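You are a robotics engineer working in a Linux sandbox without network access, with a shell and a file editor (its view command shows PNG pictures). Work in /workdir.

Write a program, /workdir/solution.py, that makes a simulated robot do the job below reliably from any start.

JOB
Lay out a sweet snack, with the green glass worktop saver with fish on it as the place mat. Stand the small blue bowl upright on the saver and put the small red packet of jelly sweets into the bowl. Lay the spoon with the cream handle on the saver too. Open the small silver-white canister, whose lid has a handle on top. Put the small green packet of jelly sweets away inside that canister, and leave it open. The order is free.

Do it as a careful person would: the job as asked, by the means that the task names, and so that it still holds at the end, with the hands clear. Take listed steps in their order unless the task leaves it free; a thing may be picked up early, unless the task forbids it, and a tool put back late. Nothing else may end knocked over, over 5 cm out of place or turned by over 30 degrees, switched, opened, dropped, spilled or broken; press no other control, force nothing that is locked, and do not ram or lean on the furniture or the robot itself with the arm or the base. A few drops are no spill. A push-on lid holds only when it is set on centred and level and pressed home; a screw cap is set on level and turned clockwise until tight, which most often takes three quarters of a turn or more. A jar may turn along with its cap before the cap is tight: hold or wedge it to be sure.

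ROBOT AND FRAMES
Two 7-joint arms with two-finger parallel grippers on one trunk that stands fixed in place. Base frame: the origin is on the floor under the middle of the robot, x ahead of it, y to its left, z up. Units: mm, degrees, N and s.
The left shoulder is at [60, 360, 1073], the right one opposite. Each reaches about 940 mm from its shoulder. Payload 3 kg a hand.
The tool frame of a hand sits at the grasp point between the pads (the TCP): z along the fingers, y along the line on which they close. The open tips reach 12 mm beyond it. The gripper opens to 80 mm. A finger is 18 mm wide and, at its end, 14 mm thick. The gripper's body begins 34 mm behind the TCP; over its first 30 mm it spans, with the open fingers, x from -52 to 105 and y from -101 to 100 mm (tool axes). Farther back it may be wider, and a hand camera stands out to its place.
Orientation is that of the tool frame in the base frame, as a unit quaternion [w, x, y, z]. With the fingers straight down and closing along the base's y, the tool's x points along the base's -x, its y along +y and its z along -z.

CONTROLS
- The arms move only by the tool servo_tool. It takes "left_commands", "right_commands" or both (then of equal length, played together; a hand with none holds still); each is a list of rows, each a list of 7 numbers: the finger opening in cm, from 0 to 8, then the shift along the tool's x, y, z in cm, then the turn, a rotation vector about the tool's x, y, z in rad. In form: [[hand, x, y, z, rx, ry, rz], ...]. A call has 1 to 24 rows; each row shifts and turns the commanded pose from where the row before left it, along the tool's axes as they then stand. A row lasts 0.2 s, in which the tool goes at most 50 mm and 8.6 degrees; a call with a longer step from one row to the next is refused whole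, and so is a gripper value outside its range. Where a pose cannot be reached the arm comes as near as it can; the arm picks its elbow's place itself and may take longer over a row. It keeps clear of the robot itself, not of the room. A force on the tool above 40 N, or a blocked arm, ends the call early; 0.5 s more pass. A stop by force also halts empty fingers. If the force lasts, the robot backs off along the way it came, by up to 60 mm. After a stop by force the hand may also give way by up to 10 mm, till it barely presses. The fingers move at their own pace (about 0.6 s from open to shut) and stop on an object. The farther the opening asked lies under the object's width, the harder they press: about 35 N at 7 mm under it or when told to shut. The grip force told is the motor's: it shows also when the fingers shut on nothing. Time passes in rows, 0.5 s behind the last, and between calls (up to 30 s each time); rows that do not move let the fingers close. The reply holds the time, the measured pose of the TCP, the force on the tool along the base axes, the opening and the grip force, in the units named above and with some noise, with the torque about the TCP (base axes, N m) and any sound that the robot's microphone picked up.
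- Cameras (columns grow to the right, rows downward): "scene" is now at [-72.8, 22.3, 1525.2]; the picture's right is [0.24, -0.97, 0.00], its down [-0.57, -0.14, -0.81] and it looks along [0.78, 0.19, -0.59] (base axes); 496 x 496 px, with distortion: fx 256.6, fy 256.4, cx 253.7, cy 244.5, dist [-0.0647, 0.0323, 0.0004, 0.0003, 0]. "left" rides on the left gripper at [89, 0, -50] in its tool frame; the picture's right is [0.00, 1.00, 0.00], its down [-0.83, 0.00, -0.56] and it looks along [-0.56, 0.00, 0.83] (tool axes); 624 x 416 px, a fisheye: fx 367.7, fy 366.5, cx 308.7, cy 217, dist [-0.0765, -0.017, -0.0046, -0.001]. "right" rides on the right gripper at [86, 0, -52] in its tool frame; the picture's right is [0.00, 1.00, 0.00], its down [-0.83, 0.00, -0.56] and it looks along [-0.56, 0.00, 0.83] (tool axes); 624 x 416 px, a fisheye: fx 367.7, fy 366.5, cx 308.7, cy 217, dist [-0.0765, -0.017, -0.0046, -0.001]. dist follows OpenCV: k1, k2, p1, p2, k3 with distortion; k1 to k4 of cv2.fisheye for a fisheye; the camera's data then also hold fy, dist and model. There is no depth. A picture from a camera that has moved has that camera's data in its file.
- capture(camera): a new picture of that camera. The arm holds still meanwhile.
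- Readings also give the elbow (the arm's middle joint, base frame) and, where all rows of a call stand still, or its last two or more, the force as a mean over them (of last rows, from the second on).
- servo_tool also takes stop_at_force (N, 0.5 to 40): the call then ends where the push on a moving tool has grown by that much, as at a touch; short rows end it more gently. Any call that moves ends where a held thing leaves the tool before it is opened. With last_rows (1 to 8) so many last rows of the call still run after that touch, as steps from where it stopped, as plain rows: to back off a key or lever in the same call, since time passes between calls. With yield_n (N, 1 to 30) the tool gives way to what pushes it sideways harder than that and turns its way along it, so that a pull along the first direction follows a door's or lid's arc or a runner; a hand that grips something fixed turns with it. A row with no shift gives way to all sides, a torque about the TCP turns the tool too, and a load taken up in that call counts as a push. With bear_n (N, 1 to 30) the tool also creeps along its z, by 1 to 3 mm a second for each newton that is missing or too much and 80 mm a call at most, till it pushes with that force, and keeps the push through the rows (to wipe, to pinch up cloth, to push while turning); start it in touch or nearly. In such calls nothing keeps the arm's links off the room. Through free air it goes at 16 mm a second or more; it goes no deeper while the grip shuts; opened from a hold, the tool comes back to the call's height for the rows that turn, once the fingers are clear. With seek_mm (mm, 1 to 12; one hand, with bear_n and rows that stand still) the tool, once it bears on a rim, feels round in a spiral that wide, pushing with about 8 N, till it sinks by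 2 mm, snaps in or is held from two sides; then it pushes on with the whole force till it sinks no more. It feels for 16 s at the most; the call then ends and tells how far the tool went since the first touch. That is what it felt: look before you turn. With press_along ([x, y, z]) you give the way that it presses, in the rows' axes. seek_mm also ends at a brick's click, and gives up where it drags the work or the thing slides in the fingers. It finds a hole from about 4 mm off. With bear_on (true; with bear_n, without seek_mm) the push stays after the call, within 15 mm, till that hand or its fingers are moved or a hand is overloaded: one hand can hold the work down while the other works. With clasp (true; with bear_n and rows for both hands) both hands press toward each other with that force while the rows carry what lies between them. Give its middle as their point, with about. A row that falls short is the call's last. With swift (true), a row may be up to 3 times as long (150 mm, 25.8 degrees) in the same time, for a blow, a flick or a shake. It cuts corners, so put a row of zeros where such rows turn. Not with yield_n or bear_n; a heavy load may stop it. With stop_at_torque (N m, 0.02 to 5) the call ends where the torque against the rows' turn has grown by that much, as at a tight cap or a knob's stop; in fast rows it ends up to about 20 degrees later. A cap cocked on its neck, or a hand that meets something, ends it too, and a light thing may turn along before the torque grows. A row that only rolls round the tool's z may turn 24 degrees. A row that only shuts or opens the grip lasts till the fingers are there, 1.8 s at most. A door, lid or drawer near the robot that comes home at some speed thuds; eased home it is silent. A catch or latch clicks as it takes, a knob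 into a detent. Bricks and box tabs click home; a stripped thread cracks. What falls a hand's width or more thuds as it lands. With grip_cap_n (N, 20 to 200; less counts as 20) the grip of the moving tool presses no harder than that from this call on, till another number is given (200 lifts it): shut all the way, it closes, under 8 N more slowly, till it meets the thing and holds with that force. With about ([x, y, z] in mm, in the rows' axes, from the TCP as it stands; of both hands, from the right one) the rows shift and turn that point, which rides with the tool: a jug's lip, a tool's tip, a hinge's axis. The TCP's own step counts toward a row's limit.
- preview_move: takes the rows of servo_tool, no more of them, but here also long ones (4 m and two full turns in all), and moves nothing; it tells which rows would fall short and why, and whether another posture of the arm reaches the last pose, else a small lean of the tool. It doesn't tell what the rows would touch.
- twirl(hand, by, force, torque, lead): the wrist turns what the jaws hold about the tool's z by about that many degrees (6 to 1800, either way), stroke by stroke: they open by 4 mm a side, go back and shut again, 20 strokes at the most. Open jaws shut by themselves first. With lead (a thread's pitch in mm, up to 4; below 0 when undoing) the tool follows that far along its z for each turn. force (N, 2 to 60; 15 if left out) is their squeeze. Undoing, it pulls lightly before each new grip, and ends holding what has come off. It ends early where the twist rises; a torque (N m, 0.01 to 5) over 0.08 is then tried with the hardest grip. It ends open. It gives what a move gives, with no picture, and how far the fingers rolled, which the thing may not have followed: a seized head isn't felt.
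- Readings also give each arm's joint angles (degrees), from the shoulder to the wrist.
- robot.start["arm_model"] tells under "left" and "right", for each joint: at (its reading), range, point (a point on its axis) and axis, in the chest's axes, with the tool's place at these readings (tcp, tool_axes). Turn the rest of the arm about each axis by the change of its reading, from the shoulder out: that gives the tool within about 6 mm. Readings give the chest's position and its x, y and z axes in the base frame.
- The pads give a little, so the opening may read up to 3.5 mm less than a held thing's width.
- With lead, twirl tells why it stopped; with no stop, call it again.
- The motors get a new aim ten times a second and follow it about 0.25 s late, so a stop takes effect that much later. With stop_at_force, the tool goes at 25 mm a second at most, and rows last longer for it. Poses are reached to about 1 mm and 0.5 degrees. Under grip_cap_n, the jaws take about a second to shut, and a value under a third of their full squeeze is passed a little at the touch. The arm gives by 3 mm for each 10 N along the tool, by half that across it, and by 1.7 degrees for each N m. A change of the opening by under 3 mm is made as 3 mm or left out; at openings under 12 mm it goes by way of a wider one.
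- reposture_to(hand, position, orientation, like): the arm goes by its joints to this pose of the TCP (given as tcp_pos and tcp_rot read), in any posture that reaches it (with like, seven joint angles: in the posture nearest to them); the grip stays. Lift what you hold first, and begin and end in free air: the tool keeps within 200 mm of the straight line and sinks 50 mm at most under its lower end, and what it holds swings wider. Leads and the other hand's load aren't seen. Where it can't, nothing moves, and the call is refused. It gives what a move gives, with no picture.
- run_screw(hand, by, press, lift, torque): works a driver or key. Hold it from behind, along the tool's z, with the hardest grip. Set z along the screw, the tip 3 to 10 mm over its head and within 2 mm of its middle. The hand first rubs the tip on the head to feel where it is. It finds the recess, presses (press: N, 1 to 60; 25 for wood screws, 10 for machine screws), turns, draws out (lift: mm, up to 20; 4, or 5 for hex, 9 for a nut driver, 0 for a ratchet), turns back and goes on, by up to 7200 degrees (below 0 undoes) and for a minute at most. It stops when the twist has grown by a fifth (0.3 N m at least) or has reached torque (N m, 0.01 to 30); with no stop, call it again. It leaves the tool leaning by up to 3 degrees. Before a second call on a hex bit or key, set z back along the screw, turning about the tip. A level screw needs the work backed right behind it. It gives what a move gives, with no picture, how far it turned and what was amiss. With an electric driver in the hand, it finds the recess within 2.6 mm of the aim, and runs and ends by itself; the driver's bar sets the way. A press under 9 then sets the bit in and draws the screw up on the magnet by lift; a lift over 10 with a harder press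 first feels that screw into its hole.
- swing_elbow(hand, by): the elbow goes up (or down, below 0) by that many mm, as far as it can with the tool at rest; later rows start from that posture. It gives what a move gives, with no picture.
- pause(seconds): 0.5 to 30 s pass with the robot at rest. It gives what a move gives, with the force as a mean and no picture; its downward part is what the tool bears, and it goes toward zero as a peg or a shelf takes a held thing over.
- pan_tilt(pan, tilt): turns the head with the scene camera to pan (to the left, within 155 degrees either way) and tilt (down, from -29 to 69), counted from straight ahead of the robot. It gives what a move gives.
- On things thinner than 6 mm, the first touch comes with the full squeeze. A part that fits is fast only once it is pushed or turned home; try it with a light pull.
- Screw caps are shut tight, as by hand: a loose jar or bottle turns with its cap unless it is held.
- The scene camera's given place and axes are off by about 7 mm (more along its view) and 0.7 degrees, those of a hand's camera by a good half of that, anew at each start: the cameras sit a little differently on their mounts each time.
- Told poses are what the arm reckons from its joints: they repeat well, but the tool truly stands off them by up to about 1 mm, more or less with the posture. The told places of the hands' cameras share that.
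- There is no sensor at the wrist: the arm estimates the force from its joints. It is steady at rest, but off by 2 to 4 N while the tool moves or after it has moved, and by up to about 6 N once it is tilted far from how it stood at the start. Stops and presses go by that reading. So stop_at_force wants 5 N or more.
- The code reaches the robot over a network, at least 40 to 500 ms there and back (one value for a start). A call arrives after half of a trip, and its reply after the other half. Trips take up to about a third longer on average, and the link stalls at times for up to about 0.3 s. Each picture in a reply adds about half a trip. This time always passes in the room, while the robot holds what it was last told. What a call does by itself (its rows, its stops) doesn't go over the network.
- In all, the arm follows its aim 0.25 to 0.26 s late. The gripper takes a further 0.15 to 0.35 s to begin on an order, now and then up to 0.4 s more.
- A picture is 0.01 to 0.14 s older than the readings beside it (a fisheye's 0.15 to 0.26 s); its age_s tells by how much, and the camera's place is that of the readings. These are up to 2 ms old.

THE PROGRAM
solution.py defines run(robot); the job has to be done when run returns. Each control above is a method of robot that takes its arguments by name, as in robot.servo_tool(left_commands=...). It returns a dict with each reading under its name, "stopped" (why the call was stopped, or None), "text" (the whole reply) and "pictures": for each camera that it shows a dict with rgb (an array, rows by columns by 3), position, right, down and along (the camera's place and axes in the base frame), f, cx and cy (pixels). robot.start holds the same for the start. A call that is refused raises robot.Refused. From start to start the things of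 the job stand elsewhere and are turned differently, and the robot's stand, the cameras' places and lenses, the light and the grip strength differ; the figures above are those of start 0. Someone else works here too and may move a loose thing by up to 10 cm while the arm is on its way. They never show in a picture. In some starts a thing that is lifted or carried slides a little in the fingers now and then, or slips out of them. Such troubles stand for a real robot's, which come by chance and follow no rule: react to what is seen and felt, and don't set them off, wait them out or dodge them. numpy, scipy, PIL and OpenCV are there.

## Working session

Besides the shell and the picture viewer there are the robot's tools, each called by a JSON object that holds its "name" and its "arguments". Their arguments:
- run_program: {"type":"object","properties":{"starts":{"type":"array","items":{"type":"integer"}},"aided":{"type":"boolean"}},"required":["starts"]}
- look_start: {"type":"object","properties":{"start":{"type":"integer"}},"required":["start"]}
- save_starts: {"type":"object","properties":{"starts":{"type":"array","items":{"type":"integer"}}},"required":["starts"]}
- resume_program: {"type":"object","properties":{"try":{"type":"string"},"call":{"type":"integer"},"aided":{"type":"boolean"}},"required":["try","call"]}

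Start 0 reads:
time: 0.0
left_tcp_pos: [485.4, 249.5, 1266.9]
left_tcp_rot: [0.0, 0.0, 1.0, 0.0]
left_ft_force: [0.0, 0.0, 0.0]
left_ft_torque: [0.0, 0.0, 0.0]
left_width: 79.9
left_gripper_force: 0.1
left_joint angles: [6.8, -20.7, 6.2, 111.5, 2.2, 89.1, 12.6]
left_elbow: [23.8, 355.0, 1398.0]
right_tcp_pos: [456.6, -162.8, 1348.8]
right_tcp_rot: [0.0, 0.0, 1.0, 0.0]
right_ft_force: [0.0, 0.0, 0.0]
right_ft_torque: [0.0, 0.0, 0.0]
right_width: 79.9
right_gripper_force: 0.0
right_joint angles: [15.5, -15.8, 8.6, 94.3, 2.4, 101.4, 24.2]
right_elbow: [49.1, -350.0, 1399.1]
chest position: [-0.0, 0.2, 1073.1]
chest axes: [[1.0, 0.0, 0.0], [0.0, 1.0, 0.0], [0.0, 0.0, 1.0]]
head pan, tilt: [13.7, 36.2]
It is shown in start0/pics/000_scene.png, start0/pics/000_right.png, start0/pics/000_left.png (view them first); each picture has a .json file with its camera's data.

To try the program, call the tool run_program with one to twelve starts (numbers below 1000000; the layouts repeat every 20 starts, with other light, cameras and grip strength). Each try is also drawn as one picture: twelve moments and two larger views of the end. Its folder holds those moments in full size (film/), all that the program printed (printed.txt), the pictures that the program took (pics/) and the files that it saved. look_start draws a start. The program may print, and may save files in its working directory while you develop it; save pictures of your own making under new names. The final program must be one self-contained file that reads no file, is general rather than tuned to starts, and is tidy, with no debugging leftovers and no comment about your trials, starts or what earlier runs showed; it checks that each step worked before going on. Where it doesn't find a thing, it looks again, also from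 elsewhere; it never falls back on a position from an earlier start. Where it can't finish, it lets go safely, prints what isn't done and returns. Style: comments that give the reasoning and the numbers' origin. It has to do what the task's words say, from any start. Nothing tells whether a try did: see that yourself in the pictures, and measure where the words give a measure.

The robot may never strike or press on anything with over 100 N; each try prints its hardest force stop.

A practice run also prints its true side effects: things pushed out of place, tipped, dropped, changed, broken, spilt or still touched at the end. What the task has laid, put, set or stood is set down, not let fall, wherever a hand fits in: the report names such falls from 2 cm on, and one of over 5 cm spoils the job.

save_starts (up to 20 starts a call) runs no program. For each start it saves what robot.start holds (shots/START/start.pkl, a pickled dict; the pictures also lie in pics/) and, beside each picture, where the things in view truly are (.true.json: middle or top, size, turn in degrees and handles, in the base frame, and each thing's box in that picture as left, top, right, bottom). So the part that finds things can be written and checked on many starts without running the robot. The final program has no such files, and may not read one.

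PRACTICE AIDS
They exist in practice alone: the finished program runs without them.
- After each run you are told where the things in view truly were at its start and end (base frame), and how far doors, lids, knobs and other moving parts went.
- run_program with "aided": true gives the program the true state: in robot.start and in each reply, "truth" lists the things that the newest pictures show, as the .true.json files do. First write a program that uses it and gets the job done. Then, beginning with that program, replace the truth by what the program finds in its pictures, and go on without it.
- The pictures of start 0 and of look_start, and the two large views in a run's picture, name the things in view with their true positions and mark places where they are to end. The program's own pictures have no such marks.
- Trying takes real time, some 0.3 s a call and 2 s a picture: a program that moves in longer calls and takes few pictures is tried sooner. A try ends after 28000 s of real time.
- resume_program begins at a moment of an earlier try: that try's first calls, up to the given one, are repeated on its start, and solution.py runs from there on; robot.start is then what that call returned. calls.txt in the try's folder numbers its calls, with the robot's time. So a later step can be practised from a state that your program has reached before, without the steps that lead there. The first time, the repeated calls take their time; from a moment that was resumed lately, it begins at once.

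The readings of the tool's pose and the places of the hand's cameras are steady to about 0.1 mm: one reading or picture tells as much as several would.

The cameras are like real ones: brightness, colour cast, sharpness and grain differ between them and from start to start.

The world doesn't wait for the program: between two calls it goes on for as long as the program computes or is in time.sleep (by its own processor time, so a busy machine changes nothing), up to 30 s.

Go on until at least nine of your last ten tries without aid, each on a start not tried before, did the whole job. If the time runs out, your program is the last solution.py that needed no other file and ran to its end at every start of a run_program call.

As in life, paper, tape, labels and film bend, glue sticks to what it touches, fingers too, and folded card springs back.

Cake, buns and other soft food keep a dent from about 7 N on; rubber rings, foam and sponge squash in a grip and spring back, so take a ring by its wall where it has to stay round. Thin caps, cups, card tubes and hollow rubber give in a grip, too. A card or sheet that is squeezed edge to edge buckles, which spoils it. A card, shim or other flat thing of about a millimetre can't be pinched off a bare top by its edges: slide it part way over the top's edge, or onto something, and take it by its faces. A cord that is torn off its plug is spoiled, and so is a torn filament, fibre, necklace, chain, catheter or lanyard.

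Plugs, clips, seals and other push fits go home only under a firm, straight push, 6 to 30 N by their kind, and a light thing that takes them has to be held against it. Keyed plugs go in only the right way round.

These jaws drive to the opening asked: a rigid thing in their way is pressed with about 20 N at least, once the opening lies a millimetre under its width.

```bash
cd /workdir; ls -laR . | head -50; cat start0/pics/*.json; nproc; free -g; python3 -c "import sys, numpy, scipy, cv2, PIL; print(sys.version, numpy.__version__, scipy.__version__, cv2.__version__, PIL.__version__)"; pip list 2>/dev/null
```

```text
.:
total 16
drwxr-xr-x  4 agent agent 4096 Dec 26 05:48 .
drwxr-xr-x 22 root  root  4096 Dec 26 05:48 ..
drwxr-xr-x  2 agent agent 4096 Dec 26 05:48 pics
drwxr-xr-x  3 agent agent 4096 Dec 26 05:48 start0

./pics:
total 8
drwxr-xr-x 2 agent agent 4096 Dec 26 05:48 .
drwxr-xr-x 4 agent agent 4096 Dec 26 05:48 ..

./start0:
total 12
drwxr-xr-x 3 agent agent 4096 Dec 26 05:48 .
drwxr-xr-x 4 agent agent 4096 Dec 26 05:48 ..
drwxr-xr-x 2 agent agent 4096 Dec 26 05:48 pics

./start0/pics:
total 1152
drwxr-xr-x 2 agent agent   4096 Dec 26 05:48 .
drwxr-xr-x 3 agent agent   4096 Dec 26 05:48 ..
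-rw-r--r-- 1 agent agent    270 Jan  1  1970 000_left.json
-rw-r--r-- 1 agent agent 397973 Jan  1  1970 000_left.png
-rw-r--r-- 1 agent agent    270 Jan  1  1970 000_right.json
-rw-r--r-- 1 agent agent 405832 Jan  1  1970 000_right.png
-rw-r--r-- 1 agent agent    273 Jan  1  1970 000_scene.json
-rw-r--r-- 1 agent agent 346399 Jan  1  1970 000_scene.png
{"position": [396.5, 249.9, 1318.0], "right": [0.0009, 1.0, 0.0008], "down": [0.8266, -0.0012, 0.5629], "along": [0.5629, 0.0002, -0.8266], "f": 367.7, "cx": 308.7, "cy": 217.0, "fy": 366.5, "dist": [-0.0765, -0.017, -0.0046, -0.001], "model": "fisheye", "age_s": 0.172}{"position": [370.8, -162.7, 1400.4], "right": [0.001, 1.0, 0.0014], "down": [0.8268, -0.0016, 0.5624], "along": [0.5624, 0.0006, -0.8268], "f": 367.7, "cx": 308.7, "cy": 217.0, "fy": 366.5, "dist": [-0.0765, -0.017, -0.0046, -0.001], "model": "fisheye", "age_s": 0.175}{"position": [-72.8, 22.3, 1525.2], "right": [0.2367, -0.9716, 0.0], "down": [-0.5743, -0.1399, -0.8066], "along": [0.7837, 0.1909, -0.5911], "f": 256.6, "cx": 253.7, "cy": 244.5, "fy": 256.4, "dist": [-0.0647, 0.0323, 0.0004, 0.0003, 0], "model": "radial", "age_s": 0.025}2
               total        used        free      shared  buff/cache   available
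Mem:               3           0           3           0           0           3
Swap:              0           0           0
3.13.15 (main, Aug  5 2026, 12:25:43) [GCC 15.3.0] 2.3.5 1.16.1 4.12.0 12.3.0
```

View /workdir/start0/pics/000_scene.png

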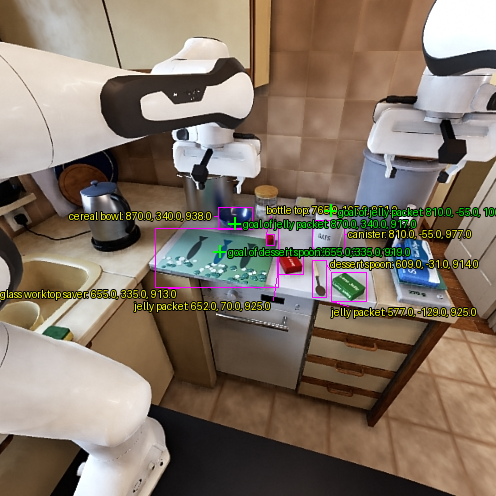

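View /workdir/start0/pics/000_right.png

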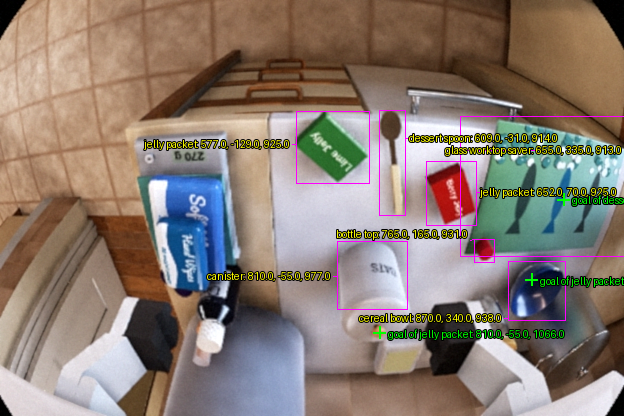

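View /workdir/start0/pics/000_left.png

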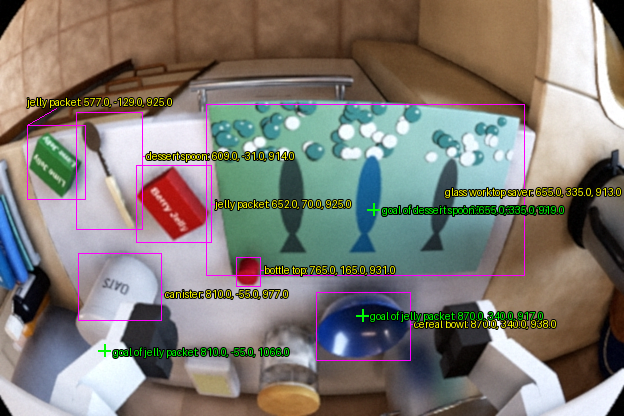

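{"name": "save_starts", "arguments": {"starts": [0,1,2,3,4,5,6,7,8,9,10,11,12,13,14,15,16,17,18,19]}}

```text
shots/0: start.pkl, pics/000_scene.true.json, pics/000_right.true.json, pics/000_left.true.json
shots/1: start.pkl, pics/000_scene.true.json, pics/000_right.true.json, pics/000_left.true.json
shots/2: start.pkl, pics/000_scene.true.json, pics/000_right.true.json, pics/000_left.true.json
shots/3: start.pkl, pics/000_scene.true.json, pics/000_right.true.json, pics/000_left.true.json
shots/4: start.pkl, pics/000_scene.true.json, pics/000_right.true.json, pics/000_left.true.json
shots/5: start.pkl, pics/000_scene.true.json, pics/000_right.true.json, pics/000_left.true.json
shots/6: start.pkl, pics/000_scene.true.json, pics/000_right.true.json, pics/000_left.true.json
shots/7: start.pkl, pics/000_scene.true.json, pics/000_right.true.json, pics/000_left.true.json
shots/8: start.pkl, pics/000_scene.true.json, pics/000_right.true.json, pics/000_left.true.json
shots/9: start.pkl, pics/000_scene.true.json, pics/000_right.true.json, pics/000_left.true.json
shots/10: start.pkl, pics/000_scene.true.json, pics/000_right.true.json, pics/000_left.true.json
shots/11: start.pkl, pics/000_scene.true.json, pics/000_right.true.json, pics/000_left.true.json
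shots/12: start.pkl, pics/000_scene.true.json, pics/000_right.true.json, pics/000_left.true.json
shots/13: start.pkl, pics/000_scene.true.json, pics/000_right.true.json, pics/000_left.true.json
shots/14: start.pkl, pics/000_scene.true.json, pics/000_right.true.json, pics/000_left.true.json
shots/15: start.pkl, pics/000_scene.true.json, pics/000_right.true.json, pics/000_left.true.json
shots/16: start.pkl, pics/000_scene.true.json, pics/000_right.true.json, pics/000_left.true.json
shots/17: start.pkl, pics/000_scene.true.json, pics/000_right.true.json, pics/000_left.true.json
shots/18: start.pkl, pics/000_scene.true.json, pics/000_right.true.json, pics/000_left.true.json
shots/19: start.pkl, pics/000_scene.true.json, pics/000_right.true.json, pics/000_left.true.json
```

```bash
cd /workdir; ls -R shots/0; cat shots/0/pics/000_scene.true.json; echo; cat shots/0/pics/000_left.true.json; echo; python3 -c "
import pickle, numpy as np
d=pickle.load(open('shots/0/start.pkl','rb'))
for k,v in d.items():
    if k=='pictures':
        for c,p in v.items(): print(c,{kk:(vv if kk!='rgb' else vv.shape) for kk,vv in p.items()})
    else: print(k,v)
"
```

```text
shots/0:
pics
start.pkl

shots/0/pics:
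000_left.json
000_left.png
000_left.true.json
000_right.json
000_right.png
000_right.true.json
000_scene.json
000_scene.png
000_scene.true.json
{"time_s": 0.0, "things": [{"name": "cereal bowl", "centre": [870.0, 340.0, 938.0], "size": [150.0, 143.0, 56.0], "yaw": 0.0, "tilt": 0, "foot_top_z": [910.0, 966.0], "box": [218, 207, 252, 229]}, {"name": "glass worktop saver", "centre": [655.0, 335.0, 913.0], "size": [270.0, 400.0, 6.0], "yaw": 0.0, "tilt": 0, "foot_top_z": [910.0, 916.0], "box": [155, 228, 278, 287]}, {"name": "jelly packet", "centre": [652.0, 70.0, 925.0], "size": [85.0, 60.0, 30.0], "yaw": 29.0, "tilt": 0, "foot_top_z": [910.0, 940.0], "box": [277, 251, 303, 274]}, {"name": "dessert spoon", "centre": [609.0, -31.0, 914.0], "size": [181.0, 32.0, 9.0], "yaw": -168.0, "tilt": 0, "foot_top_z": [910.0, 919.0], "box": [312, 260, 326, 297]}, {"name": "canister", "centre": [810.0, -55.0, 977.0], "size": [106.0, 106.0, 135.0], "yaw": -107.0, "tilt": 0, "foot_top_z": [910.0, 1045.0], "box": [312, 220, 344, 253]}, {"name": "jelly packet", "centre": [577.0, -129.0, 925.0], "size": [85.0, 60.0, 30.0], "yaw": -134.0, "tilt": 0, "foot_top_z": [910.0, 940.0], "box": [331, 272, 366, 301]}, {"name": "bottle top", "centre": [765.0, 165.0, 931.0], "size": [32.0, 32.0, 30.0], "yaw": 0.0, "tilt": 0, "foot_top_z": [916.0, 946.0], "box": [266, 234, 274, 245]}]}
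{"time_s": 0.0, "things": [{"name": "cereal bowl", "centre": [870.0, 340.0, 938.0], "size": [150.0, 143.0, 56.0], "yaw": 0.0, "tilt": 0, "foot_top_z": [910.0, 966.0], "box": [316, 292, 410, 360]}, {"name": "glass worktop saver", "centre": [655.0, 335.0, 913.0], "size": [270.0, 400.0, 6.0], "yaw": 0.0, "tilt": 0, "foot_top_z": [910.0, 916.0], "box": [206, 104, 524, 275]}, {"name": "jelly packet", "centre": [652.0, 70.0, 925.0], "size": [85.0, 60.0, 30.0], "yaw": 29.0, "tilt": 0, "foot_top_z": [910.0, 940.0], "box": [136, 165, 211, 242]}, {"name": "dessert spoon", "centre": [609.0, -31.0, 914.0], "size": [181.0, 32.0, 9.0], "yaw": -168.0, "tilt": 0, "foot_top_z": [910.0, 919.0], "box": [76, 112, 142, 229]}, {"name": "canister", "centre": [810.0, -55.0, 977.0], "size": [106.0, 106.0, 135.0], "yaw": -107.0, "tilt": 0, "foot_top_z": [910.0, 1045.0], "box": [78, 253, 161, 320]}, {"name": "jelly packet", "centre": [577.0, -129.0, 925.0], "size": [85.0, 60.0, 30.0], "yaw": -134.0, "tilt": 0, "foot_top_z": [910.0, 940.0], "box": [27, 125, 85, 199]}, {"name": "bottle top", "centre": [765.0, 165.0, 931.0], "size": [32.0, 32.0, 30.0], "yaw": 0.0, "tilt": 0, "foot_top_z": [916.0, 946.0], "box": [236, 257, 260, 286]}]}
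stopped None
text time: 0.0
left_tcp_pos: [485.4, 249.5, 1266.9]
left_tcp_rot: [0.0, 0.0, 1.0, 0.0]
left_ft_force: [0.0, 0.0, 0.0]
left_ft_torque: [0.0, 0.0, 0.0]
left_width: 79.9
left_gripper_force: 0.1
left_joint angles: [6.8, -20.7, 6.2, 111.5, 2.2, 89.1, 12.6]
left_elbow: [23.8, 355.0, 1398.0]
right_tcp_pos: [456.6, -162.8, 1348.8]
right_tcp_rot: [0.0, 0.0, 1.0, 0.0]
right_ft_force: [0.0, 0.0, 0.0]
right_ft_torque: [0.0, 0.0, 0.0]
right_width: 79.9
right_gripper_force: 0.0
right_joint angles: [15.5, -15.8, 8.6, 94.3, 2.4, 101.4, 24.2]
right_elbow: [49.1, -350.0, 1399.1]
chest position: [-0.0, 0.2, 1073.1]
chest axes: [[1.0, 0.0, 0.0], [0.0, 1.0, 0.0], [0.0, 0.0, 1.0]]
head pan, tilt: [13.7, 36.2]
time 0.0
left_tcp_pos [485.4, 249.5, 1266.9]
left_tcp_rot [0.0, 0.0, 1.0, 0.0]
left_ft_force [0.0, 0.0, 0.0]
left_ft_torque [0.0, 0.0, 0.0]
left_width 79.9
left_gripper_force 0.1
left_joint angles [6.8, -20.7, 6.2, 111.5, 2.2, 89.1, 12.6]
left_elbow [23.8, 355.0, 1398.0]
right_tcp_pos [456.6, -162.8, 1348.8]
right_tcp_rot [0.0, 0.0, 1.0, 0.0]
right_ft_force [0.0, 0.0, 0.0]
right_ft_torque [0.0, 0.0, 0.0]
right_width 79.9
right_gripper_force 0.0
right_joint angles [15.5, -15.8, 8.6, 94.3, 2.4, 101.4, 24.2]
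right_elbow [49.1, -350.0, 1399.1]
chest position [-0.0, 0.2, 1073.1]
chest axes [[1.0, 0.0, 0.0], [0.0, 1.0, 0.0], [0.0, 0.0, 1.0]]
head pan, tilt [13.7, 36.2]
scene {'position': array([ -72.8,   22.3, 1525.2]), 'right': array([ 0.2367, -0.9716,  0.    ]), 'down': array([-0.5743, -0.1399, -0.8066]), 'along': array([ 0.7837,  0.1909, -0.5911]), 'f': 256.6, 'cx': 253.7, 'cy': 244.5, 'fy': 256.4, 'dist': array([-0.0647,  0.0323,  0.0004,  0.0003,  0.    ]), 'model': 'radial', 'age_s': 0.025, 'rgb': (496, 496, 3)}
right {'position': array([ 370.8, -162.7, 1400.4]), 'right': array([0.001 , 1.    , 0.0014]), 'down': array([ 0.8268, -0.0016,  0.5624]), 'along': array([ 5.624e-01,  6.000e-04, -8.268e-01]), 'f': 367.7, 'cx': 308.7, 'cy': 217.0, 'fy': 366.5, 'dist': array([-0.0765, -0.017 , -0.0046, -0.001 ]), 'model': 'fisheye', 'age_s': 0.175, 'rgb': (416, 624, 3)}
left {'position': array([ 396.5,  249.9, 1318. ]), 'right': array([9.e-04, 1.e+00, 8.e-04]), 'down': array([ 0.8266, -0.0012,  0.5629]), 'along': array([ 5.629e-01,  2.000e-04, -8.266e-01]), 'f': 367.7, 'cx': 308.7, 'cy': 217.0, 'fy': 366.5, 'dist': array([-0.0765, -0.017 , -0.0046, -0.001 ]), 'model': 'fisheye', 'age_s': 0.172, 'rgb': (416, 624, 3)}
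arm_model {'left': {'at': [6.77, -20.7, 6.21, 111.5, 2.18, 89.11, 12.57], 'range': [[-164.0, 164.0], [-99.0, 99.0], [-164.0, 164.0], [6.0, 174.0], [-164.0, 164.0], [-33.0, 179.0], [-209.0, 119.0]], 'point': [[60.0, 360.0, 0.0], [60.0, 360.0, 0.0], [-50.9, 373.2, 295.6], [24.2, 355.3, 324.6], [399.6, 268.5, 400.9], [399.6, 268.5, 400.9], [485.5, 249.4, 293.9]], 'axis': [[0.0, 0.0, -1.0], [0.118, 0.993, 0.0], [0.351, -0.0417, -0.9354], [0.2177, 0.9753, 0.0382], [-0.976, 0.2172, 0.016], [0.2172, 0.9761, 0.0002], [0.0003, -0.0003, 1.0]], 'slides': [False, False, False, False, False, False, False], 'tcp': [485.4, 249.4, 193.9], 'tool_axes': [[-1.0, -0.0003, 0.0003], [-0.0003, 1.0, 0.0003], [-0.0003, 0.0003, -1.0]]}, 'right': {'at': [15.52, -15.81, 8.58, 94.28, 2.42, 101.37, 24.23], 'range': [[-164.0, 164.0], [-99.0, 99.0], [-164.0, 164.0], [6.0, 174.0], [-164.0, 164.0], [-33.0, 179.0], [-209.0, 119.0]], 'point': [[60.0, -360.0, 0.0], [60.0, -360.0, 0.0], [-23.0, -383.0, 304.0], [49.4, -350.2, 326.3], [376.5, -199.1, 482.7], [376.5, -199.1, 482.7], [456.6, -162.9, 375.7]], 'axis': [[0.0, 0.0, 1.0], [-0.2676, 0.9635, 0.0], [-0.2625, -0.0729, 0.9622], [-0.4028, 0.9144, -0.0406], [0.894, 0.4026, 0.1969], [-0.4108, 0.9117, 0.0008], [-0.0005, 0.0007, -1.0]], 'slides': [False, False, False, False, False, False, False], 'tcp': [456.6, -162.9, 275.7], 'tool_axes': [[-1.0, -0.0004, 0.0005], [-0.0004, 1.0, 0.0007], [-0.0005, 0.0007, -1.0]]}}
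```

```bash
cd /workdir; python3 -c "
import json,pickle
for s in range(20):
    th={}
    for c in ['scene','left','right']:
        for t in json.load(open(f'shots/{s}/pics/000_{c}.true.json'))['things']:
            th[(t['name'],tuple(t['centre']))]=t
    d=pickle.load(open(f'shots/{s}/start.pkl','rb'))
    print('---',s,d['left_tcp_pos'],d['right_tcp_pos'],d['head pan, tilt'],d['chest position'], d['pictures']['scene']['position'])
    for k,t in sorted(th.items()):
        print('   ',t['name'],t['centre'],t['size'],t['yaw'],t['tilt'],t['foot_top_z'],{a:b for a,b in t.items() if a not in ('name','centre','size','yaw','tilt','foot_top_z','box')})
"
mkdir -p v; python3 -c "
from PIL import Image
for c in ['scene','left','right']:
  for part in range(4 if c!='scene' else 4):
    ims=[Image.open(f'shots/{s}/pics/000_{c}.png') for s in range(part*6,min(20,part*6+6))]
    w,h=ims[0].size
    M=Image.new('RGB',(w*3,h*2))
    for i,im in enumerate(ims): M.paste(im,((i%3)*w,(i//3)*h))
    M.save(f'v/m_{c}_{part}.png')
"
```

```text
--- 0 [485.4, 249.5, 1266.9] [456.6, -162.8, 1348.8] [13.7, 36.2] [-0.0, 0.2, 1073.1] [ -72.8   22.3 1525.2]
    bottle top [765.0, 165.0, 931.0] [32.0, 32.0, 30.0] 0.0 0 [916.0, 946.0] {}
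    canister [810.0, -55.0, 977.0] [106.0, 106.0, 135.0] -107.0 0 [910.0, 1045.0] {}
    cereal bowl [870.0, 340.0, 938.0] [150.0, 143.0, 56.0] 0.0 0 [910.0, 966.0] {}
    dessert spoon [609.0, -31.0, 914.0] [181.0, 32.0, 9.0] -168.0 0 [910.0, 919.0] {}
    glass worktop saver [655.0, 335.0, 913.0] [270.0, 400.0, 6.0] 0.0 0 [910.0, 916.0] {}
    jelly packet [577.0, -129.0, 925.0] [85.0, 60.0, 30.0] -134.0 0 [910.0, 940.0] {}
    jelly packet [652.0, 70.0, 925.0] [85.0, 60.0, 30.0] 29.0 0 [910.0, 940.0] {}
--- 1 [459.5, 157.0, 1261.6] [481.1, -213.1, 1360.7] [7.7, 32.8] [-0.0, -0.0, 1072.9] [ -68.8   12.9 1530.9]
    canister [891.0, -90.0, 977.0] [106.0, 106.0, 135.0] 160.0 0 [910.0, 1045.0] {}
    cereal bowl [905.0, 277.0, 938.0] [150.0, 143.0, 56.0] 0.0 0 [910.0, 966.0] {}
    dessert spoon [599.0, -18.0, 914.0] [181.0, 32.0, 9.0] 90.0 0 [910.0, 919.0] {}
    glass worktop saver [690.0, 272.0, 913.0] [270.0, 400.0, 6.0] 0.0 0 [910.0, 916.0] {}
    jelly packet [639.0, -165.0, 925.0] [85.0, 60.0, 30.0] 164.0 0 [910.0, 940.0] {}
    jelly packet [787.0, -274.0, 925.0] [85.0, 60.0, 30.0] 92.0 0 [910.0, 940.0] {}
--- 2 [568.8, 296.3, 1271.9] [448.1, -184.4, 1312.5] [4.5, 33.3] [-0.0, -0.1, 1072.9] [ -68.5    7.5 1530.1]
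    bottle top [800.0, 123.0, 931.0] [32.0, 32.0, 30.0] 0.0 0 [916.0, 946.0] {}
    canister [826.0, -1.0, 977.0] [106.0, 106.0, 135.0] 3.0 0 [910.0, 1045.0] {}
    cereal bowl [905.0, 298.0, 938.0] [150.0, 143.0, 56.0] 0.0 0 [910.0, 966.0] {}
    dessert spoon [562.0, -26.0, 914.0] [181.0, 32.0, 9.0] -89.0 0 [910.0, 919.0] {}
    glass worktop saver [690.0, 293.0, 913.0] [270.0, 400.0, 6.0] 0.0 0 [910.0, 916.0] {}
    jelly packet [787.0, -269.0, 925.0] [85.0, 60.0, 30.0] -66.0 0 [910.0, 940.0] {}
    jelly packet [822.0, -120.0, 925.0] [85.0, 60.0, 30.0] 20.0 0 [910.0, 940.0] {}Traceback (most recent call last):
  File "<string>", line 11, in <module>
    print('   ',t['name'],t['centre'],t['size'],t['yaw'],t['tilt'],t['foot_top_z'],{a:b for a,b in t.items() if a not in ('name','centre','size','yaw','tilt','foot_top_z','box')})
                                      ~^^^^^^^^
KeyError: 'size'
```

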